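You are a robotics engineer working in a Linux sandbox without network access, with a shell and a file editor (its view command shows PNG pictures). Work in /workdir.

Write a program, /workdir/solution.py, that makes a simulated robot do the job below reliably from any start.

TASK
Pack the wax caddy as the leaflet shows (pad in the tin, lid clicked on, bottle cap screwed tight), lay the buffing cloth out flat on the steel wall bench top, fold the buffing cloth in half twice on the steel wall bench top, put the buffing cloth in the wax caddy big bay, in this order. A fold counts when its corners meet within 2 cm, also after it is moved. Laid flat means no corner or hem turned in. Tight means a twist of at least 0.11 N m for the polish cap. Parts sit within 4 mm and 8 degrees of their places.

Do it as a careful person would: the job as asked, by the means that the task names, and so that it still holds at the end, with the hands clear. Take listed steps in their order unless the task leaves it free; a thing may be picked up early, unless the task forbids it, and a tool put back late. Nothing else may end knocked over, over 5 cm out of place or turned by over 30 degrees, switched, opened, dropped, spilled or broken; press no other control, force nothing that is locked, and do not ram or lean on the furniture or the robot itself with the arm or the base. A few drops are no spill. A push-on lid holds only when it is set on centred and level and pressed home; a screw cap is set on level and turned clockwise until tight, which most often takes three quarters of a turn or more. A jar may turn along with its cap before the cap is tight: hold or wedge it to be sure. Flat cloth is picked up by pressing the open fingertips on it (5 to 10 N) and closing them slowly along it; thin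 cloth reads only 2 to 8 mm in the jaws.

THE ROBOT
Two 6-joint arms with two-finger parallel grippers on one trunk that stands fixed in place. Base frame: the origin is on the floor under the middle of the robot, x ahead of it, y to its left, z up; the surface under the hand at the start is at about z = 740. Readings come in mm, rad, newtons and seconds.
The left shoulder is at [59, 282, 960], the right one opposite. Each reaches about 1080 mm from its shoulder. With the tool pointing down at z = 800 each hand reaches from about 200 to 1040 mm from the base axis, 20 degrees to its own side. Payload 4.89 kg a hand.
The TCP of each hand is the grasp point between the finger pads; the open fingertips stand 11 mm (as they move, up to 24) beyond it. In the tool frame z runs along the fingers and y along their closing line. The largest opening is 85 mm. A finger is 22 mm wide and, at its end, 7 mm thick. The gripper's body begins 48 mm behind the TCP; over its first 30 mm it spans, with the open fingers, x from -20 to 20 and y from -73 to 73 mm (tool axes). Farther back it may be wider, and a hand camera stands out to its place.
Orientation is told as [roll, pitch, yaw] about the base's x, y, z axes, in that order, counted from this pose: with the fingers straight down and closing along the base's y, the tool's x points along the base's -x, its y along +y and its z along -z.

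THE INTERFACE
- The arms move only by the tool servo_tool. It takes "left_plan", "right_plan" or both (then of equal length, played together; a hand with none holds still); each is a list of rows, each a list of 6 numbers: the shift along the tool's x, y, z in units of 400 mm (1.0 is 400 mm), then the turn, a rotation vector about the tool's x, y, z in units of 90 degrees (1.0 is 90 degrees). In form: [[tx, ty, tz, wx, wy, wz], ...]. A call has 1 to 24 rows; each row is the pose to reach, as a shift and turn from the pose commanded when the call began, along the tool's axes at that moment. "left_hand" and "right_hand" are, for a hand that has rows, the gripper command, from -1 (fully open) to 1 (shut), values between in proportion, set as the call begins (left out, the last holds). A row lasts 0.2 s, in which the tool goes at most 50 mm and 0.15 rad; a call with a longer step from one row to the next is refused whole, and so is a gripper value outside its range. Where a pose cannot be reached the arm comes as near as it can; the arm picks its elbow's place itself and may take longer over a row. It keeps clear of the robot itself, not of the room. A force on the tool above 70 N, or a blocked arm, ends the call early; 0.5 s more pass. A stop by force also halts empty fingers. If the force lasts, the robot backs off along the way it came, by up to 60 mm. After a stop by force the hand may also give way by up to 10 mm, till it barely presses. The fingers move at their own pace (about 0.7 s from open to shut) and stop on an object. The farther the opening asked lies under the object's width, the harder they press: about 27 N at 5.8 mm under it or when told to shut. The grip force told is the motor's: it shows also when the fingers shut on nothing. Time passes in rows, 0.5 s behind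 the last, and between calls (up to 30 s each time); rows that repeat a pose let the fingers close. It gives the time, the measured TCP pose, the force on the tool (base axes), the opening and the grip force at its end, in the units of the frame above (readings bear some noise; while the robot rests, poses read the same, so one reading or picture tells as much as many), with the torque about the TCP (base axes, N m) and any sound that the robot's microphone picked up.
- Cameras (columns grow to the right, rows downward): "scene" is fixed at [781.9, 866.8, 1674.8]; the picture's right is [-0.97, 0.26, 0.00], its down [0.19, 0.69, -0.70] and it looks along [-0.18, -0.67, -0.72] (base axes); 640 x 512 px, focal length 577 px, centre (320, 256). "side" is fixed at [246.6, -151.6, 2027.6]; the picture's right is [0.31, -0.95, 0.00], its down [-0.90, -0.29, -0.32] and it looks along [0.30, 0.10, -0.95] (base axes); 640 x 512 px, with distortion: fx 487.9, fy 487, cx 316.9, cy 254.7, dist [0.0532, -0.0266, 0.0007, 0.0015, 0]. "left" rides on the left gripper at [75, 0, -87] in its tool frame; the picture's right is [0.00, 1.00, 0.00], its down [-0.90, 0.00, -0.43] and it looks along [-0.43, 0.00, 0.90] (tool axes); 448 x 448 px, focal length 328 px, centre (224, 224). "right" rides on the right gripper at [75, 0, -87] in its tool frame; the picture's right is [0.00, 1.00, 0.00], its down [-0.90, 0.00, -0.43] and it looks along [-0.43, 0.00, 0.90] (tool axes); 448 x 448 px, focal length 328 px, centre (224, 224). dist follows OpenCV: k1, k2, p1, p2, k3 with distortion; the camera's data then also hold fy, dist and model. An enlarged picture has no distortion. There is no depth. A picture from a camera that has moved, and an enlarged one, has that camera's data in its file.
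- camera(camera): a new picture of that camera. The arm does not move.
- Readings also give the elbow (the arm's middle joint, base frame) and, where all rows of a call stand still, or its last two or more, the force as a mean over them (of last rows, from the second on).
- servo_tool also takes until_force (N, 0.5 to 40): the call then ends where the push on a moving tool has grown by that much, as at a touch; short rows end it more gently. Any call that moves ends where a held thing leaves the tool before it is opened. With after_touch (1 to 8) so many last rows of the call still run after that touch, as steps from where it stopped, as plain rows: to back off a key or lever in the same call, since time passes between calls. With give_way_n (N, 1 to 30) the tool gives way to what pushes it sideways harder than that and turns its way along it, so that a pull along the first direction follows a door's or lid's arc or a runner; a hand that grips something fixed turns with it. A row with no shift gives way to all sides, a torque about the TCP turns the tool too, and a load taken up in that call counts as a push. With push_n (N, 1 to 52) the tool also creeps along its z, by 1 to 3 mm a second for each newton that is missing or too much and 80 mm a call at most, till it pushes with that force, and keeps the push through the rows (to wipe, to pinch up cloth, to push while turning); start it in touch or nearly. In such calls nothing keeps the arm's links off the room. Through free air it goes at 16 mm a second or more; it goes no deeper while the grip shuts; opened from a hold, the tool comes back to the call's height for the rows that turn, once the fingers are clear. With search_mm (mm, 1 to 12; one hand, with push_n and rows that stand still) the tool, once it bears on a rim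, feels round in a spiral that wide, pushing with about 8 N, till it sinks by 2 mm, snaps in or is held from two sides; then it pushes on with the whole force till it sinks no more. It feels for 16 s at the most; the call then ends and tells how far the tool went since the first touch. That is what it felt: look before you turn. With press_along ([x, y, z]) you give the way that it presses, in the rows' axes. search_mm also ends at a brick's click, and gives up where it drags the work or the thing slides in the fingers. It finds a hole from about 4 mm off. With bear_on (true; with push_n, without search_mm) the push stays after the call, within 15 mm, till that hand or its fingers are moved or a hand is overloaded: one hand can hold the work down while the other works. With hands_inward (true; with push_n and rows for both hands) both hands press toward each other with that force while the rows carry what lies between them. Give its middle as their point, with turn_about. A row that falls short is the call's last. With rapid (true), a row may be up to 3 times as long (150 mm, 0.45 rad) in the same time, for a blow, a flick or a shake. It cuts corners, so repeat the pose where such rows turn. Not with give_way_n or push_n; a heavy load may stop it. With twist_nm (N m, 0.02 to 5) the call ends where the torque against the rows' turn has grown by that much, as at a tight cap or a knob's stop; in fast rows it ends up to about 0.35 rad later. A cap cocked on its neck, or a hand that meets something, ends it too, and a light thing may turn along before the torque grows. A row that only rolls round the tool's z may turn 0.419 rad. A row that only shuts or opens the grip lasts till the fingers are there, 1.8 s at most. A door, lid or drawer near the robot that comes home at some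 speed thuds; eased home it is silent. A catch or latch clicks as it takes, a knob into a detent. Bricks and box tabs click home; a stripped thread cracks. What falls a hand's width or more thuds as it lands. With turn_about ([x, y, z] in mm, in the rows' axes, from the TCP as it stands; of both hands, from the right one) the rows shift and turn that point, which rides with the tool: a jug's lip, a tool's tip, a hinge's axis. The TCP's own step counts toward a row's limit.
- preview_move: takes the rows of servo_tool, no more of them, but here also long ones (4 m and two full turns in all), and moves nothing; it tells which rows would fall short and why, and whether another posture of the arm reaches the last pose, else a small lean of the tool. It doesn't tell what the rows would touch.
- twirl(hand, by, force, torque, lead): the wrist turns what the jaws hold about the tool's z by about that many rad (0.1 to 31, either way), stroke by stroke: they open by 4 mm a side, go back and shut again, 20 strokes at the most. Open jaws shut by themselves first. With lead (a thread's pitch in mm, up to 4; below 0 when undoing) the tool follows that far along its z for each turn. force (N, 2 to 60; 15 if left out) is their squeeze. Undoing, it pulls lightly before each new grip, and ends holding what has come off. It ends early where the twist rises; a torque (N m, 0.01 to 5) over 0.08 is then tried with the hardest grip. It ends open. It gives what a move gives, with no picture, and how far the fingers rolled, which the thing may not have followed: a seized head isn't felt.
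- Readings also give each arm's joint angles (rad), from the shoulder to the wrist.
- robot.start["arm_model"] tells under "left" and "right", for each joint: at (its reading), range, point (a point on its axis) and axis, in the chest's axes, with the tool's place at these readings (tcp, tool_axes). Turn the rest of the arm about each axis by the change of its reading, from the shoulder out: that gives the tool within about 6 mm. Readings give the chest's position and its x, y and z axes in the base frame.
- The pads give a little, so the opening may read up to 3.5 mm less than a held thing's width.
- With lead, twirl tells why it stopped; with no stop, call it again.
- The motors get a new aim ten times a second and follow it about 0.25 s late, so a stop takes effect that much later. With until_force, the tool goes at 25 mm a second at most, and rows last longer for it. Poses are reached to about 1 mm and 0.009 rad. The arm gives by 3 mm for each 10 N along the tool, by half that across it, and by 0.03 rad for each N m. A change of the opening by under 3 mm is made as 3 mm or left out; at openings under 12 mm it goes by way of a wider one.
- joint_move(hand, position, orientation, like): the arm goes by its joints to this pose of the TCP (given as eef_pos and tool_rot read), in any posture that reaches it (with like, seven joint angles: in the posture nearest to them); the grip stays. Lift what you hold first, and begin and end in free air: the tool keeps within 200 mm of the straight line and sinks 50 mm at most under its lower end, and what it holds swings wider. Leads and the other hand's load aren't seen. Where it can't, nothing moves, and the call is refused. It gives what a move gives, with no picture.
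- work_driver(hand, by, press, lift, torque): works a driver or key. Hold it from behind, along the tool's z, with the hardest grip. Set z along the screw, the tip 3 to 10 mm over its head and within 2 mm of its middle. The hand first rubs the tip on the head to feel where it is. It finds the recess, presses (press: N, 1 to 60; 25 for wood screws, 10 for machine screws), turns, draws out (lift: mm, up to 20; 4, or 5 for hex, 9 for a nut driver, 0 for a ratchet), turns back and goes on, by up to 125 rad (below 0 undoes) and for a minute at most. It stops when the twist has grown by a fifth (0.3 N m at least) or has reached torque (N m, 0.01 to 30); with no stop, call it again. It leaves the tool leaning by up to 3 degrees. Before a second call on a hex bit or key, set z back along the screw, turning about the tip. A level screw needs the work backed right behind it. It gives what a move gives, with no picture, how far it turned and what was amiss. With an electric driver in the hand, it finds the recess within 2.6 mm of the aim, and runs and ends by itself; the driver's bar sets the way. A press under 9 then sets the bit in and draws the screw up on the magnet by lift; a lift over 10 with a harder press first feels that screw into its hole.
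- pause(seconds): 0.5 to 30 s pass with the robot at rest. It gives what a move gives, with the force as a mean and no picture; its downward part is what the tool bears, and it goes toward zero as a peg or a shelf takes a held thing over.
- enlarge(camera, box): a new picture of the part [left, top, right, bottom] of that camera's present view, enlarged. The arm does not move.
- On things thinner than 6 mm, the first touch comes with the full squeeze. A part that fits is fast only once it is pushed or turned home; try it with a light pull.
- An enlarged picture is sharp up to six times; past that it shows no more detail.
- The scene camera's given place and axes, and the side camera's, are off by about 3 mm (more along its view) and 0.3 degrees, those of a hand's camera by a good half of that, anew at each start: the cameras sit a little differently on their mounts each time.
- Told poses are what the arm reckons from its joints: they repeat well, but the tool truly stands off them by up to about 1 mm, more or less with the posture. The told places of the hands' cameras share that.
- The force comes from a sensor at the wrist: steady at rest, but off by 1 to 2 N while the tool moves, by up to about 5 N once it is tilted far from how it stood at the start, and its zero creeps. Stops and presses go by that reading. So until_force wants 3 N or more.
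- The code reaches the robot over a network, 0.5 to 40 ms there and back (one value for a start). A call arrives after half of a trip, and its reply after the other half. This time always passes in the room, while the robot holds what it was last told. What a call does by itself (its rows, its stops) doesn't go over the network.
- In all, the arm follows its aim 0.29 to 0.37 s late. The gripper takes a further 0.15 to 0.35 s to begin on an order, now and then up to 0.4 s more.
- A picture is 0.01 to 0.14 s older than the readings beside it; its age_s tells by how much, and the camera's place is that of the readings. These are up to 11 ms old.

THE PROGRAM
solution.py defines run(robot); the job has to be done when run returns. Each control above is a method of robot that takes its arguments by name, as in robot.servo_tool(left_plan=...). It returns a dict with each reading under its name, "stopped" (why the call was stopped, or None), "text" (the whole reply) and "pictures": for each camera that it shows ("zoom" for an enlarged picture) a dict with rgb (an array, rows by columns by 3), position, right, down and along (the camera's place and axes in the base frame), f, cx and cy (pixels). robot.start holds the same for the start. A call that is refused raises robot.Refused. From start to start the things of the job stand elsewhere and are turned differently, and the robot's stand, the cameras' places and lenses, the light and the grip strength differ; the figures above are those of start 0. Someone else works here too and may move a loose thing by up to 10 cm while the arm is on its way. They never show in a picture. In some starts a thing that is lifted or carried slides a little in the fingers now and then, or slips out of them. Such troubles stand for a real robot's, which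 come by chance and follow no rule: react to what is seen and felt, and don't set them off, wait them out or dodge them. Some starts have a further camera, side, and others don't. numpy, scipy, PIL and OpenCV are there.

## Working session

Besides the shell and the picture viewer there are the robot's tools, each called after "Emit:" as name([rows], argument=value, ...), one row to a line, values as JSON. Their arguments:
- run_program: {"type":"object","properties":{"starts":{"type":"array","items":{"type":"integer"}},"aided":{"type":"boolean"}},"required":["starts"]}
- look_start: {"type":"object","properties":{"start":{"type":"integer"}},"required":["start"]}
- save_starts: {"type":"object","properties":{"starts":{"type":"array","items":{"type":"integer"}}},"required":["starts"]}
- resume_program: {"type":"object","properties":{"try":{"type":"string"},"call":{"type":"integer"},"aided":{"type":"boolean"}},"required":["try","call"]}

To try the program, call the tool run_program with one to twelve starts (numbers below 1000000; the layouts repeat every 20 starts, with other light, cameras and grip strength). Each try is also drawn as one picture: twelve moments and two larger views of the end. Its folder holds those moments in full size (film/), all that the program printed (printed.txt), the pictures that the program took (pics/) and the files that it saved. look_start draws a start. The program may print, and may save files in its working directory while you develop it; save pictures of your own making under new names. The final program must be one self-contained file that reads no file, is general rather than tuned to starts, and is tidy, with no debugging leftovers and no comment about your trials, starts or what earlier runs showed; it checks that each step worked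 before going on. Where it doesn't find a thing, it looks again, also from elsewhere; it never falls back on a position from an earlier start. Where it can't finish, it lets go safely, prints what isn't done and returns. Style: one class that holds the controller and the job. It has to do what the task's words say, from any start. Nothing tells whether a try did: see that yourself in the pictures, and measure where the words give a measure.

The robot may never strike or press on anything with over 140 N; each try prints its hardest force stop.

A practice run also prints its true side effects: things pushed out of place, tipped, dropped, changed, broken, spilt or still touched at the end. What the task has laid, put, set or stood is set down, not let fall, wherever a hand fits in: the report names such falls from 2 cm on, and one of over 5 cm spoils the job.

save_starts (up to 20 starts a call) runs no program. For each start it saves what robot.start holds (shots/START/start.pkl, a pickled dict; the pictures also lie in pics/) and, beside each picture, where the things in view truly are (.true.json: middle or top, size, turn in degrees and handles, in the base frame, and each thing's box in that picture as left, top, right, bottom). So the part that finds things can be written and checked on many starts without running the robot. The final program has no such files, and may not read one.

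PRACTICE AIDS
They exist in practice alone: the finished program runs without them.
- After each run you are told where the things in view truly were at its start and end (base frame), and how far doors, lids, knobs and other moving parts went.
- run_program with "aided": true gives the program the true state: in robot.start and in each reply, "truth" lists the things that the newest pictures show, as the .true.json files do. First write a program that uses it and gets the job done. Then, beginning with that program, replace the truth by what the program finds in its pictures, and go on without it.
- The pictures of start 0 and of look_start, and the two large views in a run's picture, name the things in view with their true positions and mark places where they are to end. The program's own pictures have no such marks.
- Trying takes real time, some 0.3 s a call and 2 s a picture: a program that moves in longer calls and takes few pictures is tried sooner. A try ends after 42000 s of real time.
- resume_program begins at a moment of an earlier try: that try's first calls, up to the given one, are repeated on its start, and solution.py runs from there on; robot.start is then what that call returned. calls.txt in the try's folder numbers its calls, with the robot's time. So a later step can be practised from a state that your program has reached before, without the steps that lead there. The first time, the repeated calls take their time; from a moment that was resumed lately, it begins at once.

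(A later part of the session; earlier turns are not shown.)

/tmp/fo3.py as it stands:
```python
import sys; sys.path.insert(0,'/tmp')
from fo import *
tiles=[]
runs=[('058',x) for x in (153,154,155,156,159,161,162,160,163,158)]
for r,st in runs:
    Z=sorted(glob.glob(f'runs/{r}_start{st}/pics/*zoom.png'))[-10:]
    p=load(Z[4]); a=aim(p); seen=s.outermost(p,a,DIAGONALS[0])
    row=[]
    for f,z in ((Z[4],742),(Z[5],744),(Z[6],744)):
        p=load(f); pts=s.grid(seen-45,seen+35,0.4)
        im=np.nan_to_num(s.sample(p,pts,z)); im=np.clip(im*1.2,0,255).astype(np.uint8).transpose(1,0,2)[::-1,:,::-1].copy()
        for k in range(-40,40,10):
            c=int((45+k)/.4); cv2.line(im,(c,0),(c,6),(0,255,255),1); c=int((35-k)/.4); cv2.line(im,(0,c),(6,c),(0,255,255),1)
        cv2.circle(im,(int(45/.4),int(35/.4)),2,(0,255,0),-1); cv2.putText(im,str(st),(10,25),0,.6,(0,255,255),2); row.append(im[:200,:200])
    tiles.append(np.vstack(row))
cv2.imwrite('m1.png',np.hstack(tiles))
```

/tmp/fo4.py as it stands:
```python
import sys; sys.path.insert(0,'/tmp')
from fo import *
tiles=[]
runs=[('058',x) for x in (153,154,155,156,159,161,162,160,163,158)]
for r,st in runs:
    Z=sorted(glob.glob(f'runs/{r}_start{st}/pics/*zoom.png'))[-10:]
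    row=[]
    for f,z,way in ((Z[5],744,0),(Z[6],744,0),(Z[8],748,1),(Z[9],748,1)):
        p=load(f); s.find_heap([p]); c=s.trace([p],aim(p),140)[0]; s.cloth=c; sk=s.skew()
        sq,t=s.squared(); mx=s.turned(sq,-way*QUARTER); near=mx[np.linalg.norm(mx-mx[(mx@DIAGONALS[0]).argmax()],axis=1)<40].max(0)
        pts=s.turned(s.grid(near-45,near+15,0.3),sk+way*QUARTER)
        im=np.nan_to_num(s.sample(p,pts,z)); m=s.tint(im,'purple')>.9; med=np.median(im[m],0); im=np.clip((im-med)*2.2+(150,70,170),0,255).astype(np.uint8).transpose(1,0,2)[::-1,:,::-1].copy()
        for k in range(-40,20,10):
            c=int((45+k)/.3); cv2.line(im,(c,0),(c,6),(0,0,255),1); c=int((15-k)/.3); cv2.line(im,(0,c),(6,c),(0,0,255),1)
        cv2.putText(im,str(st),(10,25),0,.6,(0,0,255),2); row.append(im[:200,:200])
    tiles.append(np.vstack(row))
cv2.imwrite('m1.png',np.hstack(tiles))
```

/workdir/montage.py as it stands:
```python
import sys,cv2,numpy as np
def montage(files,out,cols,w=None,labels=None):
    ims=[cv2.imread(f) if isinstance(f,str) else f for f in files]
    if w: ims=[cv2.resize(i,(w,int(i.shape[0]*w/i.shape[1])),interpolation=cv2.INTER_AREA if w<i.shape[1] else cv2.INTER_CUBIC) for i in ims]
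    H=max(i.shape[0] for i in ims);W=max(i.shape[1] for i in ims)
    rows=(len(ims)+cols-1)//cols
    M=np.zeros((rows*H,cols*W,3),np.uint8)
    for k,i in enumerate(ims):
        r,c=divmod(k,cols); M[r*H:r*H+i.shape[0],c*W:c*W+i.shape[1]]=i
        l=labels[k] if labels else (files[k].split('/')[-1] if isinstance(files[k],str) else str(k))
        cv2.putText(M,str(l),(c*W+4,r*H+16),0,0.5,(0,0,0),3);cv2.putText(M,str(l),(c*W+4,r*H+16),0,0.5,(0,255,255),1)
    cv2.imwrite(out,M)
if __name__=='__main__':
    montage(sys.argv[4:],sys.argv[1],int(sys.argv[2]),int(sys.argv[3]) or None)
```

Emit:
run_program(starts=[164,165,166,167,168,169,170,171,172,173,174,175], aided=false)

```text
start 164: the program ran to its end; ended at 649 s after 424 calls; force stops 0; side effects: none; picture: runs/059_start164/film.png
truly, at the start (base frame, mm): paste wax tin middle [478.0, 35.0, 759.0], turned 59.0 degrees; polish bottle middle [514.0, 334.0, 784.0], turned -104.0 degrees; detail brush middle [409.0, 270.0, 778.0], turned 115.0 degrees; applicator pad middle [410.0, 118.0, 748.0], turned 113.0 degrees; wax tin lid middle [658.0, 84.0, 752.0], turned -117.0 degrees; polish cap middle [560.0, 126.0, 748.0], turned -124.0 degrees; buffing cloth middle [687.0, 382.0, 754.0], its own corners [[722.0, 429.0, 741.0], [790.0, 377.0, 753.0], [604.0, 307.0, 741.0], [634.0, 451.0, 741.0]], 33% lying open; steel wall bench top top [580.0, 5.0, 740.0], turned -90.0 degrees; wax caddy big bay top [591.0, -330.0, 744.0], turned -90.0 degrees; wax caddy middle [630.0, -330.0, 755.0], turned -90.0 degrees; leaflet middle [857.0, 51.0, 873.0], turned -92.0 degrees
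truly, at the end (base frame, mm): paste wax tin middle [744.0, -259.0, 763.0], turned -168.0 degrees; polish bottle middle [746.0, -338.0, 788.0], turned -121.0 degrees; detail brush middle [746.0, -403.0, 782.0], turned 116.0 degrees; applicator pad middle [745.0, -258.0, 786.0], turned -111.0 degrees; wax tin lid middle [744.0, -259.0, 786.0], turned 18.0 degrees; polish cap middle [746.0, -338.0, 831.0], turned -86.0 degrees; buffing cloth middle [597.0, -320.0, 749.0], its own corners [[529.0, -244.0, 745.0], [529.0, -257.0, 754.0], [530.0, -243.0, 748.0], [530.0, -244.0, 747.0]], 25% lying open; steel wall bench top top [580.0, 5.0, 740.0], turned -90.0 degrees; wax caddy big bay top [595.0, -329.0, 744.0], turned -90.0 degrees; wax caddy middle [634.0, -329.0, 755.0], turned -90.0 degrees; wing nut middle [510.0, 820.0, 750.0], turned -90.0 degrees
The tin is packed.
The pad is packed.
The lid is packed.
The bottle is packed.
The cap is packed.
The brush is packed.
The cloth lies 32% open.
The cloth was shaken out by one corner.
The cloth lies 31% open.
The cloth was laid down from two holds 342 mm apart.
The cloth lies 60% open.
The cloth was laid down from two holds 206 mm apart.
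The cloth lies 96% open.
The cloth lies 97% open.
The cloth lies 98% open.
The cloth lies 98% open.
The folded cloth measures 150 by 153 mm, staggered by 11 mm.
The job is done.

start 165: the program ran to its end; ended at 780 s after 501 calls; force stops 0; side effects: none; picture: runs/059_start165/film.png
truly, at the start (base frame, mm): paste wax tin middle [663.0, 386.0, 759.0], turned -168.0 degrees; polish bottle middle [537.0, 373.0, 784.0], turned -19.0 degrees; detail brush middle [593.0, 313.0, 778.0], turned -116.0 degrees; applicator pad middle [796.0, -22.0, 748.0], turned -65.0 degrees; wax tin lid middle [595.0, 28.0, 752.0], turned -163.0 degrees; polish cap middle [459.0, 127.0, 748.0], turned 60.0 degrees; buffing cloth middle [824.0, 311.0, 757.0], its own corners [[868.0, 378.0, 741.0], [912.0, 295.0, 753.0], [723.0, 238.0, 742.0], [807.0, 396.0, 741.0]], 31% lying open; steel wall bench top top [680.0, -45.0, 740.0], turned -90.0 degrees; wax caddy big bay top [691.0, -380.0, 744.0], turned -90.0 degrees; wax caddy middle [730.0, -380.0, 755.0], turned -90.0 degrees; leaflet middle [953.0, 13.0, 873.0], turned -92.0 degrees
truly, at the end (base frame, mm): paste wax tin middle [838.0, -316.0, 763.0], turned -18.0 degrees; polish bottle middle [840.0, -394.0, 788.0], turned -17.0 degrees; detail brush middle [838.0, -459.0, 782.0], turned -117.0 degrees; applicator pad middle [837.0, -318.0, 786.0], turned 86.0 degrees; wax tin lid middle [838.0, -316.0, 786.0], turned -28.0 degrees; polish cap middle [840.0, -394.0, 831.0], turned 119.0 degrees; buffing cloth middle [685.0, -383.0, 752.0], its own corners [[612.0, -320.0, 745.0], [613.0, -317.0, 755.0], [612.0, -305.0, 746.0], [615.0, -320.0, 747.0]], 24% lying open; steel wall bench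 top top [680.0, -45.0, 740.0], turned -90.0 degrees; wax caddy big bay top [690.0, -383.0, 744.0], turned -90.0 degrees
The tin is packed.
The pad is packed.
The lid is packed.
The bottle is packed.
The cap is packed.
The brush is packed.
The cloth lies 31% open.
The cloth was shaken out by one corner.
The cloth lies 34% open.
The cloth was laid down from two holds 353 mm apart.
The cloth lies 65% open.
The cloth was laid down from two holds 361 mm apart.
The cloth lies 55% open.
The cloth was laid down from two holds 359 mm apart.
The cloth lies 67% open.
The cloth lies 65% open.
The cloth was laid down from two holds 260 mm apart.
The cloth lies 77% open.
The cloth was laid down from two holds 205 mm apart.
The cloth lies 86% open.
The cloth lies 99% open.
The folded cloth measures 151 by 155 mm, staggered by 17 mm.
The job is done.

start 166: the program ran to its end; ended at 654 s after 423 calls; force stops 0; side effects: none; picture: runs/059_start166/film.png
truly, at the start (base frame, mm): paste wax tin middle [650.0, -6.0, 759.0], turned -145.0 degrees; polish bottle middle [304.0, 206.0, 784.0], turned -78.0 degrees; detail brush middle [589.0, 395.0, 778.0], turned 1.0 degrees; applicator pad middle [488.0, 105.0, 748.0], turned -40.0 degrees; wax tin lid middle [442.0, 279.0, 752.0], turned -15.0 degrees; polish cap middle [374.0, 361.0, 748.0], turned -137.0 degrees; buffing cloth middle [724.0, 301.0, 754.0], its own corners [[763.0, 344.0, 741.0], [825.0, 285.0, 763.0], [630.0, 220.0, 742.0], [684.0, 373.0, 741.0]], 31% lying open; steel wall bench top top [580.0, -45.0, 740.0], turned -90.0 degrees; wax caddy big bay top [591.0, -380.0, 744.0], turned -90.0 degrees; wax caddy middle [630.0, -380.0, 755.0], turned -90.0 degrees; leaflet middle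 [871.0, -34.0, 873.0], turned -91.0 degrees
truly, at the end (base frame, mm): paste wax tin middle [737.0, -313.0, 763.0], turned -10.0 degrees; polish bottle middle [738.0, -390.0, 788.0], turned -74.0 degrees; detail brush middle [738.0, -456.0, 782.0], turned 1.0 degrees; applicator pad middle [735.0, -314.0, 786.0], turned 97.0 degrees; wax tin lid middle [737.0, -313.0, 786.0], turned 122.0 degrees; polish cap middle [738.0, -390.0, 831.0], turned -77.0 degrees; buffing cloth middle [582.0, -380.0, 749.0], its own corners [[506.0, -312.0, 747.0], [506.0, -316.0, 745.0], [506.0, -322.0, 750.0], [507.0, -313.0, 748.0]], 25% lying open; steel wall bench top top [580.0, -45.0, 740.0], turned -90.0 degrees; wax caddy big bay top [590.0, -381.0, 744.0], turned -90.0 degrees; wax caddy middle [629.0, -381.0, 755.0], turned -90.0 degrees
The tin is packed.
The pad is packed.
The lid is packed.
The bottle is packed.
The cap is packed.
The brush is packed.
The cloth lies 30% open.
The cloth was shaken out by one corner.
The cloth lies 33% open.
The cloth was laid down from two holds 291 mm apart.
The cloth lies 72% open.
The cloth was laid down from two holds 204 mm apart.
The cloth lies 90% open.
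The cloth lies 96% open.
The cloth lies 95% open.
The cloth lies 99% open.
The folded cloth measures 153 by 152 mm, staggered by 9 mm.
The job is done.

start 167: the program ran to its end; ended at 683 s after 454 calls; force stops 0; side effects: none; picture: runs/059_start167/film.png
truly, at the start (base frame, mm): paste wax tin middle [640.0, -124.0, 759.0], turned -176.0 degrees; polish bottle middle [434.0, 161.0, 784.0], turned 38.0 degrees; detail brush middle [603.0, 236.0, 778.0], turned -127.0 degrees; applicator pad middle [781.0, 42.0, 748.0], turned -166.0 degrees; wax tin lid middle [576.0, 116.0, 752.0], turned 156.0 degrees; polish cap middle [687.0, 273.0, 748.0], turned 59.0 degrees; buffing cloth middle [803.0, 330.0, 756.0], its own corners [[896.0, 383.0, 741.0], [886.0, 275.0, 755.0], [696.0, 309.0, 742.0], [802.0, 412.0, 741.0]], 31% lying open; steel wall bench top top [730.0, -95.0, 740.0], turned -90.0 degrees; wax caddy big bay top [741.0, -430.0, 744.0], turned -90.0 degrees; wax caddy middle [780.0, -430.0, 755.0], turned -90.0 degrees
truly, at the end (base frame, mm): paste wax tin middle [894.0, -360.0, 763.0], turned -39.0 degrees; polish bottle middle [892.0, -438.0, 788.0], turned 30.0 degrees; detail brush middle [893.0, -501.0, 782.0], turned -124.0 degrees; applicator pad middle [894.0, -360.0, 786.0], turned -30.0 degrees; wax tin lid middle [894.0, -360.0, 786.0], turned -100.0 degrees; polish cap middle [892.0, -438.0, 831.0], turned 109.0 degrees; buffing cloth middle [744.0, -423.0, 749.0], its own corners [[674.0, -348.0, 747.0], [680.0, -357.0, 754.0], [684.0, -344.0, 752.0], [675.0, -348.0, 749.0]], 26% lying open; steel wall bench top top [730.0, -95.0, 740.0], turned -90.0 degrees; wax caddy big bay top [744.0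, -427.0, 744.0], turned -90.0 degrees; wing nut middle [660.0, 720.0, 750.0], turned -90.0 degrees
The tin is packed.
The pad is packed.
The lid is packed.
The bottle is packed.
The cap is packed.
The brush is packed.
The cloth lies 33% open.
The cloth was shaken out by one corner.
The cloth lies 37% open.
The cloth lies 36% open.
The cloth was laid down from two holds 354 mm apart.
The cloth lies 57% open.
The cloth was laid down from two holds 204 mm apart.
The cloth lies 86% open.
The cloth lies 97% open.
The folded cloth measures 152 by 154 mm, staggered by 16 mm.
The job is done.

start 168: the program ran to its end; ended at 668 s after 462 calls; force stops 0; side effects: none; picture: runs/059_start168/film.png
truly, at the start (base frame, mm): paste wax tin middle [434.0, 392.0, 759.0], turned -81.0 degrees; polish bottle middle [491.0, 96.0, 784.0], turned 167.0 degrees; detail brush middle [313.0, 238.0, 778.0], turned 140.0 degrees; applicator pad middle [411.0, 183.0, 748.0], turned 99.0 degrees; wax tin lid middle [619.0, 190.0, 752.0], turned -25.0 degrees; polish cap middle [449.0, 531.0, 748.0], turned 170.0 degrees; buffing cloth middle [703.0, 472.0, 756.0], its own corners [[739.0, 510.0, 741.0], [790.0, 442.0, 757.0], [601.0, 416.0, 741.0], [704.0, 565.0, 741.0]], 31% lying open; steel wall bench top top [580.0, 55.0, 740.0], turned -90.0 degrees; wax caddy big bay top [591.0, -280.0, 744.0], turned -90.0 degrees; wax caddy middle [630.0, -280.0, 755.0], turned -90.0 degrees; leaflet middle [828.0, 82.0, 873.0], turned -85.0 degrees
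truly, at the end (base frame, mm): paste wax tin middle [739.0, -211.0, 763.0], turned 56.0 degrees; polish bottle middle [739.0, -290.0, 788.0], turned 154.0 degrees; detail brush middle [739.0, -355.0, 782.0], turned 140.0 degrees; applicator pad middle [738.0, -210.0, 786.0], turned -125.0 degrees; wax tin lid middle [739.0, -211.0, 786.0], turned 110.0 degrees; polish cap middle [739.0, -290.0, 831.0], turned -147.0 degrees; buffing cloth middle [583.0, -282.0, 750.0], its own corners [[513.0, -210.0, 747.0], [513.0, -209.0, 745.0], [509.0, -223.0, 752.0], [513.0, -208.0, 749.0]], 25% lying open; steel wall bench top top [580.0, 55.0, 740.0], turned -90.0 degrees; wax caddy big bay top [591.0, -280.0, 744.0], turned -90.0 degrees; wax caddy middle [630.0, -280.0, 755.0], turned -90.0 degrees
The tin is packed.
The pad is packed.
The lid is packed.
The bottle is packed.
The cap is packed.
The brush is packed.
The cloth lies 30% open.
The cloth was shaken out by one corner.
The cloth lies 30% open.
The cloth was laid down from two holds 315 mm apart.
The cloth lies 44% open.
The cloth lies 43% open.
The cloth was laid down from two holds 319 mm apart.
The cloth lies 62% open.
The cloth was laid down from two holds 205 mm apart.
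The cloth lies 94% open.
The cloth lies 99% open.
The folded cloth measures 156 by 156 mm, staggered by 17 mm.
The job is done.

start 169: the program ran to its end; ended at 682 s after 464 calls; force stops 0; side effects: none; picture: runs/059_start169/film.png
truly, at the start (base frame, mm): paste wax tin middle [349.0, 9.0, 759.0], turned -133.0 degrees; polish bottle middle [599.0, 415.0, 784.0], turned -73.0 degrees; detail brush middle [533.0, 104.0, 778.0], turned 96.0 degrees; applicator pad middle [615.0, 2.0, 748.0], turned 41.0 degrees; wax tin lid middle [465.0, -93.0, 752.0], turned 160.0 degrees; polish cap middle [410.0, 306.0, 748.0], turned 168.0 degrees; buffing cloth middle [750.0, 256.0, 756.0], its own corners [[792.0, 294.0, 741.0], [835.0, 230.0, 764.0], [659.0, 217.0, 742.0], [714.0, 344.0, 741.0]], 30% lying open; steel wall bench top top [630.0, -95.0, 740.0], turned -90.0 degrees; wax caddy big bay top [641.0, -430.0, 744.0], turned -90.0 degrees; leaflet middle [883.0, -51.0, 873.0], turned -100.0 degrees; wax caddy middle [680.0, -430.0, 755.0], turned -90.0 degrees
truly, at the end (base frame, mm): paste wax tin middle [788.0, -365.0, 763.0], turned 5.0 degrees; polish bottle middle [789.0, -441.0, 788.0], turned -77.0 degrees; detail brush middle [788.0, -507.0, 782.0], turned 97.0 degrees; applicator pad middle [787.0, -365.0, 786.0], turned 178.0 degrees; wax tin lid middle [788.0, -365.0, 786.0], turned -61.0 degrees; polish cap middle [789.0, -441.0, 831.0], turned -139.0 degrees; buffing cloth middle [630.0, -435.0, 750.0], its own corners [[551.0, -381.0, 747.0], [551.0, -381.0, 745.0], [554.0, -371.0, 749.0], [555.0, -361.0, 747.0]], 26% lying open; steel wall bench top top [630.0, -95.0, 740.0], turned -90.0 degrees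; wax caddy big bay top [640.0, -431.0, 744.0], turned -90.0 degrees; wing nut middle [560.0, 720.0, 750.0], turned -90.0 degrees; wax caddy middle [679.0, -431.0, 755.0], turned -90.0 degrees
The tin is packed.
The pad is packed.
The lid is packed.
The bottle is packed.
The cap is packed.
The brush is packed.
The cloth lies 30% open.
The cloth was shaken out by one corner.
The cloth lies 35% open.
The cloth was laid down from two holds 323 mm apart.
The cloth lies 54% open.
The cloth was laid down from two holds 354 mm apart.
The cloth lies 63% open.
The cloth was laid down from two holds 203 mm apart.
The cloth lies 77% open.
The cloth lies 96% open.
The cloth lies 96% open.
The cloth was laid down from two holds 205 mm apart.
The cloth lies 95% open.
The cloth lies 98% open.
The folded cloth measures 157 by 155 mm, staggered by 20 mm.
The job is done.

start 170: the program ran to its end; ended at 669 s after 405 calls; force stops 0; side effects: none; picture: runs/059_start170/film.png
truly, at the start (base frame, mm): paste wax tin middle [609.0, -40.0, 759.0], turned -131.0 degrees; polish bottle middle [535.0, 363.0, 784.0], turned 156.0 degrees; detail brush middle [593.0, 415.0, 778.0], turned -92.0 degrees; applicator pad middle [482.0, 114.0, 748.0], turned 45.0 degrees; wax tin lid middle [302.0, 46.0, 752.0], turned 41.0 degrees; polish cap middle [406.0, 316.0, 748.0], turned -37.0 degrees; buffing cloth middle [716.0, 343.0, 755.0], its own corners [[739.0, 416.0, 741.0], [818.0, 358.0, 762.0], [643.0, 236.0, 741.0], [666.0, 417.0, 741.0]], 31% lying open; steel wall bench top top [580.0, -45.0, 740.0], turned -90.0 degrees; wax caddy big bay top [591.0, -380.0, 744.0], turned -90.0 degrees; wax caddy middle [630.0, -380.0, 755.0], turned -90.0 degrees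; leaflet middle [863.0, 0.0, 873.0], turned -84.0 degrees
truly, at the end (base frame, mm): paste wax tin middle [737.0, -307.0, 763.0], turned 12.0 degrees; polish bottle middle [734.0, -386.0, 788.0], turned 133.0 degrees; detail brush middle [733.0, -452.0, 782.0], turned -94.0 degrees; applicator pad middle [736.0, -307.0, 786.0], turned 174.0 degrees; wax tin lid middle [737.0, -307.0, 786.0], turned 175.0 degrees; polish cap middle [734.0, -386.0, 831.0], turned -10.0 degrees; buffing cloth middle [581.0, -372.0, 750.0], its own corners [[507.0, -303.0, 745.0], [509.0, -309.0, 753.0], [510.0, -299.0, 749.0], [508.0, -301.0, 747.0]], 24% lying open; steel wall bench top top [580.0, -45.0, 740.0], turned -90.0 degrees; wax caddy big bay top [586.0, -375.0, 744.0], turned -91.0 degrees; wax caddy middle [625.0, -376.0, 755.0], turned -91.0 degrees
The tin is packed.
The pad is packed.
The lid is packed.
The bottle is packed.
The cap is packed.
The brush is packed.
The cloth lies 31% open.
The cloth was shaken out by one corner.
The cloth lies 36% open.
The cloth was laid down from two holds 351 mm apart.
The cloth lies 65% open.
The cloth was laid down from two holds 204 mm apart.
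The cloth lies 79% open.
The cloth lies 100% open.
The folded cloth measures 153 by 153 mm, staggered by 10 mm.
The job is done.

start 171: the program ran to its end; ended at 764 s after 484 calls; force stops 0; side effects: none; picture: runs/059_start171/film.png
truly, at the start (base frame, mm): paste wax tin middle [334.0, -31.0, 759.0], turned 72.0 degrees; polish bottle middle [607.0, 299.0, 784.0], turned 144.0 degrees; detail brush middle [581.0, 75.0, 778.0], turned -4.0 degrees; applicator pad middle [545.0, 184.0, 748.0], turned -79.0 degrees; wax tin lid middle [553.0, -80.0, 752.0], turned -115.0 degrees; polish cap middle [669.0, -173.0, 748.0], turned 77.0 degrees; buffing cloth middle [779.0, 193.0, 754.0], its own corners [[812.0, 232.0, 741.0], [882.0, 193.0, 748.0], [680.0, 126.0, 741.0], [755.0, 281.0, 741.0]], 30% lying open; steel wall bench top top [630.0, -145.0, 740.0], turned -90.0 degrees; wax caddy big bay top [641.0, -480.0, 744.0], turned -90.0 degrees; wax caddy middle [680.0, -480.0, 755.0], turned -90.0 degrees; leaflet middle [897.0, -100.0, 873.0], turned -98.0 degrees
truly, at the end (base frame, mm): paste wax tin middle [791.0, -415.0, 763.0], turned -151.0 degrees; polish bottle middle [790.0, -492.0, 788.0], turned 58.0 degrees; detail brush middle [791.0, -557.0, 782.0], turned -5.0 degrees; applicator pad middle [791.0, -416.0, 786.0], turned 43.0 degrees; wax tin lid middle [791.0, -415.0, 786.0], turned 15.0 degrees; polish cap middle [790.0, -492.0, 831.0], turned 34.0 degrees; buffing cloth middle [645.0, -474.0, 749.0], its own corners [[586.0, -393.0, 747.0], [586.0, -393.0, 745.0], [585.0, -399.0, 750.0], [589.0, -393.0, 748.0]], 25% lying open; steel wall bench top top [630.0, -145.0, 740.0], turned -90.0 degrees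; wax caddy big bay top [642.0, -481.0, 744.0], turned -90.0 degrees; wax caddy middle [681.0, -481.0, 755.0], turned -90.0 degrees
The tin is packed.
The pad is packed.
The lid is packed.
The bottle is packed.
The cap is packed.
The brush is packed.
The cloth lies 29% open.
The cloth was shaken out by one corner.
The cloth lies 33% open.
The cloth was laid down from two holds 326 mm apart.
The cloth lies 58% open.
The cloth was laid down from two holds 192 mm apart.
The cloth lies 76% open.
The cloth lies 90% open.
The cloth lies 92% open.
The cloth lies 97% open.
The folded cloth measures 154 by 155 mm, staggered by 14 mm.
The job is done.

start 172: the program ran to its end; ended at 638 s after 409 calls; force stops 0; side effects: none; picture: runs/059_start172/film.png
truly, at the start (base frame, mm): paste wax tin middle [504.0, 243.0, 759.0], turned -33.0 degrees; polish bottle middle [634.0, 72.0, 784.0], turned -168.0 degrees; detail brush middle [578.0, 231.0, 778.0], turned 54.0 degrees; applicator pad middle [687.0, -42.0, 748.0], turned 147.0 degrees; wax tin lid middle [533.0, -160.0, 752.0], turned 23.0 degrees; polish cap middle [523.0, 24.0, 748.0], turned -83.0 degrees; buffing cloth middle [779.0, 271.0, 755.0], its own corners [[820.0, 312.0, 741.0], [888.0, 264.0, 761.0], [696.0, 204.0, 742.0], [711.0, 327.0, 741.0]], 30% lying open; steel wall bench top top [680.0, -95.0, 740.0], turned -90.0 degrees; wax caddy big bay top [691.0, -430.0, 744.0], turned -90.0 degrees; leaflet middle [909.0, -89.0, 873.0], turned -89.0 degrees
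truly, at the end (base frame, mm): paste wax tin middle [844.0, -360.0, 763.0], turned 57.0 degrees; polish bottle middle [844.0, -438.0, 788.0], turned -164.0 degrees; detail brush middle [844.0, -505.0, 782.0], turned 56.0 degrees; applicator pad middle [846.0, -359.0, 786.0], turned -61.0 degrees; wax tin lid middle [844.0, -360.0, 786.0], turned 159.0 degrees; polish cap middle [844.0, -438.0, 831.0], turned -21.0 degrees; buffing cloth middle [692.0, -427.0, 750.0], its own corners [[620.0, -360.0, 750.0], [622.0, -357.0, 751.0], [619.0, -367.0, 754.0], [619.0, -356.0, 745.0]], 25% lying open; steel wall bench top top [680.0, -95.0, 740.0], turned -90.0 degrees; wax caddy big bay top [694.0, -430.0, 744.0], turned -90.0 degrees; wing nut middle [610.0, 720.0, 750.0], turned -90.0 degrees; tall head nut middle [610.0, 780.0, 754.0], turned -90.0 degrees
The tin is packed.
The pad is packed.
The lid is packed.
The bottle is packed.
The cap is packed.
The brush is packed.
The cloth lies 30% open.
The cloth lies 35% open.
The cloth was shaken out by one corner.
The cloth lies 27% open.
The cloth was shaken out by one corner.
The cloth lies 30% open.
The cloth was laid down from two holds 268 mm apart.
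The cloth lies 71% open.
The cloth was laid down from two holds 205 mm apart.
The cloth lies 84% open.
The cloth lies 98% open.
The folded cloth measures 153 by 158 mm, staggered by 14 mm.
The job is done.

start 173: the program ran to its end; ended at 651 s after 389 calls; force stops 0; side effects: none; picture: runs/059_start173/film.png
truly, at the start (base frame, mm): paste wax tin middle [456.0, -11.0, 759.0], turned -91.0 degrees; polish bottle middle [615.0, 4.0, 784.0], turned -109.0 degrees; detail brush middle [616.0, 484.0, 778.0], turned 80.0 degrees; applicator pad middle [602.0, 265.0, 748.0], turned -20.0 degrees; wax tin lid middle [512.0, 79.0, 752.0], turned 156.0 degrees; polish cap middle [733.0, 83.0, 748.0], turned 71.0 degrees; buffing cloth middle [810.0, 313.0, 755.0], its own corners [[852.0, 398.0, 741.0], [908.0, 325.0, 759.0], [739.0, 238.0, 741.0], [780.0, 383.0, 742.0]], 30% lying open; steel wall bench top top [680.0, -45.0, 740.0], turned -90.0 degrees; wax caddy big bay top [691.0, -380.0, 744.0], turned -90.0 degrees; wax caddy middle [730.0, -380.0, 755.0], turned -90.0 degrees
truly, at the end (base frame, mm): paste wax tin middle [841.0, -306.0, 763.0], turned 62.0 degrees; polish bottle middle [840.0, -383.0, 788.0], turned -124.0 degrees; detail brush middle [838.0, -450.0, 782.0], turned 80.0 degrees; applicator pad middle [840.0, -305.0, 786.0], turned 135.0 degrees; wax tin lid middle [841.0, -306.0, 786.0], turned -68.0 degrees; polish cap middle [840.0, -383.0, 831.0], turned 111.0 degrees; buffing cloth middle [694.0, -361.0, 750.0], its own corners [[627.0, -292.0, 745.0], [629.0, -285.0, 753.0], [631.0, -277.0, 748.0], [628.0, -293.0, 747.0]], 25% lying open; steel wall bench top top [680.0, -45.0, 740.0], turned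 -90.0 degrees; wax caddy big bay top [691.0, -370.0, 744.0], turned -92.0 degrees
The tin is packed.
The pad is packed.
The lid is packed.
The bottle is packed.
The cap is packed.
The brush is packed.
The cloth lies 29% open.
The cloth was shaken out by one corner.
The cloth lies 34% open.
The cloth was laid down from two holds 352 mm apart.
The cloth lies 64% open.
The cloth was laid down from two holds 206 mm apart.
The cloth lies 88% open.
The cloth lies 98% open.
The folded cloth measures 150 by 154 mm, staggered by 12 mm.
The job is done.

start 174: the program ran to its end; ended at 573 s after 374 calls; force stops 0; side effects: none; picture: runs/059_start174/film.png
truly, at the start (base frame, mm): paste wax tin middle [572.0, 426.0, 759.0], turned -66.0 degrees; polish bottle middle [370.0, 212.0, 784.0], turned 7.0 degrees; detail brush middle [482.0, 69.0, 778.0], turned 33.0 degrees; applicator pad middle [529.0, 209.0, 748.0], turned -164.0 degrees; wax tin lid middle [528.0, -43.0, 752.0], turned 34.0 degrees; polish cap middle [417.0, 120.0, 748.0], turned -172.0 degrees; buffing cloth middle [697.0, 314.0, 754.0], its own corners [[730.0, 356.0, 741.0], [790.0, 302.0, 760.0], [607.0, 227.0, 741.0], [675.0, 401.0, 741.0]], 32% lying open; steel wall bench top top [580.0, -45.0, 740.0], turned -90.0 degrees; wax caddy big bay top [591.0, -380.0, 744.0], turned -90.0 degrees; leaflet middle [782.0, -27.0, 873.0], turned -90.0 degrees; wax caddy middle [630.0, -380.0, 755.0], turned -90.0 degrees
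truly, at the end (base frame, mm): paste wax tin middle [744.0, -311.0, 763.0], turned 69.0 degrees; polish bottle middle [742.0, -389.0, 788.0], turned 14.0 degrees; detail brush middle [744.0, -454.0, 782.0], turned 33.0 degrees; applicator pad middle [743.0, -311.0, 786.0], turned -102.0 degrees; wax tin lid middle [744.0, -311.0, 786.0], turned -175.0 degrees; polish cap middle [742.0, -389.0, 831.0], turned -110.0 degrees; buffing cloth middle [597.0, -374.0, 750.0], its own corners [[536.0, -297.0, 747.0], [537.0, -293.0, 745.0], [533.0, -308.0, 749.0], [540.0, -292.0, 749.0]], 25% lying open; steel wall bench top top [580.0, -45.0, 740.0], turned -90.0 degrees; wax caddy big bay top [594.0, -378.0, 744.0], turned -90.0 degrees; wing nut middle [510.0, 770.0, 750.0], turned -90.0 degrees; wax caddy middle [633.0, -378.0, 755.0], turned -90.0 degrees; air cleaner lid middle [590.0, 800.0, 746.0], turned -90.0 degrees
The tin is packed.
The pad is packed.
The lid is packed.
The bottle is packed.
The cap is packed.
The brush is packed.
The cloth lies 31% open.
The cloth was shaken out by one corner.
The cloth lies 32% open.
The cloth was laid down from two holds 356 mm apart.
The cloth lies 52% open.
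The cloth was laid down from two holds 205 mm apart.
The cloth lies 90% open.
The cloth lies 96% open.
The cloth lies 99% open.
The folded cloth measures 154 by 154 mm, staggered by 19 mm.
The job is done.

start 175: the program ran to its end; ended at 571 s after 359 calls; force stops 0; side effects: none; picture: runs/059_start175/film.png
truly, at the start (base frame, mm): paste wax tin middle [357.0, 237.0, 759.0], turned 71.0 degrees; polish bottle middle [529.0, -103.0, 784.0], turned 155.0 degrees; detail brush middle [600.0, 249.0, 778.0], turned -139.0 degrees; applicator pad middle [598.0, -201.0, 748.0], turned -73.0 degrees; wax tin lid middle [634.0, 73.0, 752.0], turned -75.0 degrees; polish cap middle [471.0, 186.0, 748.0], turned 110.0 degrees; buffing cloth middle [832.0, 261.0, 754.0], its own corners [[864.0, 307.0, 741.0], [932.0, 271.0, 755.0], [759.0, 172.0, 742.0], [762.0, 339.0, 741.0]], 34% lying open; steel wall bench top top [680.0, -95.0, 740.0], turned -90.0 degrees; wax caddy big bay top [691.0, -430.0, 744.0], turned -90.0 degrees; wax caddy middle [730.0, -430.0, 755.0], turned -90.0 degrees; leaflet middle [948.0, -60.0, 873.0], turned -96.0 degrees
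truly, at the end (base frame, mm): paste wax tin middle [839.0, -365.0, 763.0], turned -152.0 degrees; polish bottle middle [840.0, -442.0, 788.0], turned 147.0 degrees; detail brush middle [839.0, -508.0, 782.0], turned -141.0 degrees; applicator pad middle [837.0, -365.0, 786.0], turned 64.0 degrees; wax tin lid middle [839.0, -365.0, 786.0], turned 56.0 degrees; polish cap middle [840.0, -442.0, 831.0], turned 160.0 degrees; buffing cloth middle [688.0, -429.0, 750.0], its own corners [[616.0, -355.0, 745.0], [624.0, -366.0, 757.0], [623.0, -353.0, 749.0], [619.0, -355.0, 748.0]], 26% lying open; steel wall bench top top [680.0, -95.0, 740.0], turned -90.0 degrees; wax caddy big bay top [691.0, -431.0, 744.0], turned -90.0 degrees
The tin is packed.
The pad is packed.
The lid is packed.
The bottle is packed.
The cap is packed.
The brush is packed.
The cloth lies 34% open.
The cloth was shaken out by one corner.
The cloth lies 32% open.
The cloth was laid down from two holds 335 mm apart.
The cloth lies 61% open.
The cloth was laid down from two holds 204 mm apart.
The cloth lies 98% open.
The cloth lies 100% open.
The folded cloth measures 152 by 153 mm, staggered by 8 mm.
The job is done.
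```

```bash
cd /workdir; cat > /tmp/r059.py <<'E'
import numpy as np
C={164:[[529,-244,745],[529,-257,754],[530,-243,748],[530,-244,747]],
165:[[612,-320,745],[613,-317,755],[612,-305,746],[615,-320,747]],
166:[[506,-312,747],[506,-316,745],[506,-322,750],[507,-313,748]],
167:[[674,-348,747],[680,-357,754],[684,-344,752],[675,-348,749]],
168:[[513,-210,747],[513,-209,745],[509,-223,752],[513,-208,749]],
169:[[551,-381,747],[551,-381,745],[554,-371,749],[555,-361,747]],
170:[[507,-303,745],[509,-309,753],[510,-299,749],[508,-301,747]],
171:[[586,-393,747],[586,-393,745],[585,-399,750],[589,-393,748]],
172:[[620,-360,750],[622,-357,751],[619,-367,754],[619,-356,745]],
173:[[627,-292,745],[629,-285,753],[631,-277,748],[628,-293,747]],
174:[[536,-297,747],[537,-293,745],[533,-308,749],[540,-292,749]],
175:[[616,-355,745],[624,-366,757],[623,-353,749],[619,-355,748]]}
for k,c in C.items():
    c=np.array(c,float); print(k,'3D %.1f'%np.linalg.norm(c-c[:,None],axis=2).max(),'2D %.1f'%np.linalg.norm((c-c[:,None])[...,:2],axis=2).max(),np.ptp(c,axis=0))
E
python3 /tmp/r059.py; ls runs/059_start169/pics | wc -l; diff solution.py /tmp/solution_059.py && echo same
```

```text
164 3D 15.8 2D 14.0 [ 1. 14.  9.]
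165 3D 15.3 2D 15.3 [ 3. 15. 10.]
166 3D 10.4 2D 10.0 [ 1. 10.  5.]
167 3D 13.7 2D 13.6 [10. 13.  7.]
168 3D 16.2 2D 15.5 [ 4. 15.  7.]
169 3D 20.5 2D 20.4 [ 4. 20.  4.]
170 3D 10.8 2D 10.0 [ 3. 10.  8.]
171 3D 7.9 2D 7.2 [4. 6. 5.]
172 3D 14.2 2D 11.0 [ 3. 11.  9.]
173 3D 16.3 2D 16.3 [ 4. 16.  8.]
174 3D 17.5 2D 17.5 [ 7. 16.  4.]
175 3D 18.1 2D 13.6 [ 8. 13. 12.]
216
same
```

View /workdir/runs/059_start169/film.png

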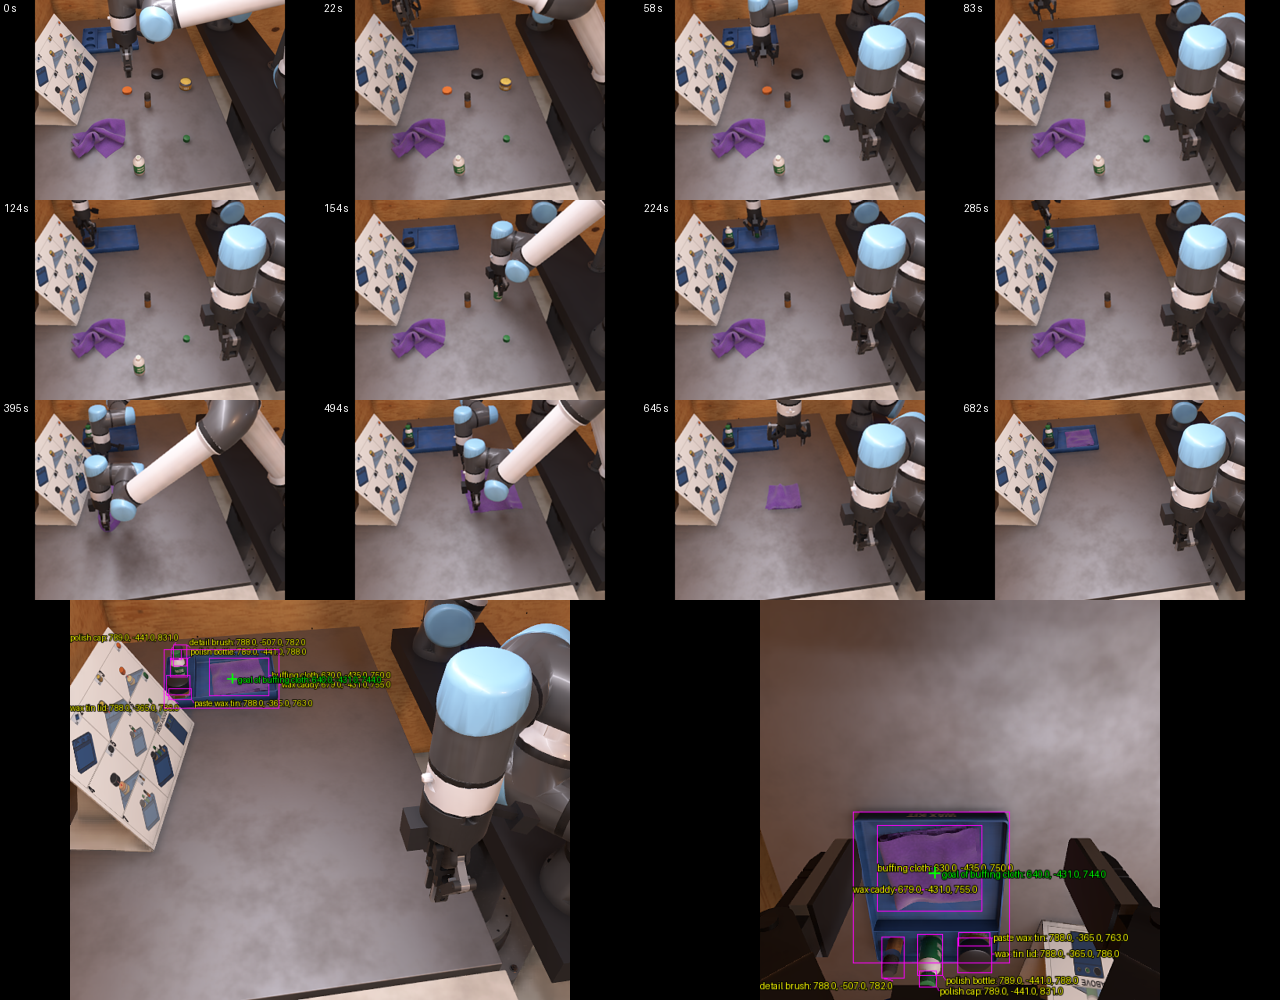

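```bash
cd /workdir; sed -i -e "s/runs=\[('058',x) for x in (153,154,155,156,159,161,162,160,163,158)\]/runs=[(sys.argv[1],x) for x in sys.argv[2:]]/" /tmp/fo3.py /tmp/fo4.py; O="164 166 167 168 170 171 172 174 175 165 173 169"; python3 /tmp/fo3.py 059 $O; cp m1.png m2.png; python3 /tmp/fo4.py 059 $O; python3 - <<'E'
import cv2,numpy as np
a,b=cv2.imread('/workdir/m2.png'),cv2.imread('/workdir/m1.png'); cv2.imwrite('/workdir/m1.png',cv2.resize(np.vstack([a[:200],a[400:600],b[200:400],b[600:800]]),None,fx=.83,fy=.83,interpolation=cv2.INTER_AREA))
E
F=""; for st in 164 171 174 165 173 169; do F="$F $(ls runs/059_start$st/pics/*zoom.png | tail -10 | sed -n '1p;2p;3p;4p;5p;7p;10p' | tr '\n' ' ')"; done; python3 montage.py m2.png 7 280 $F
```

```text
(no output)
```

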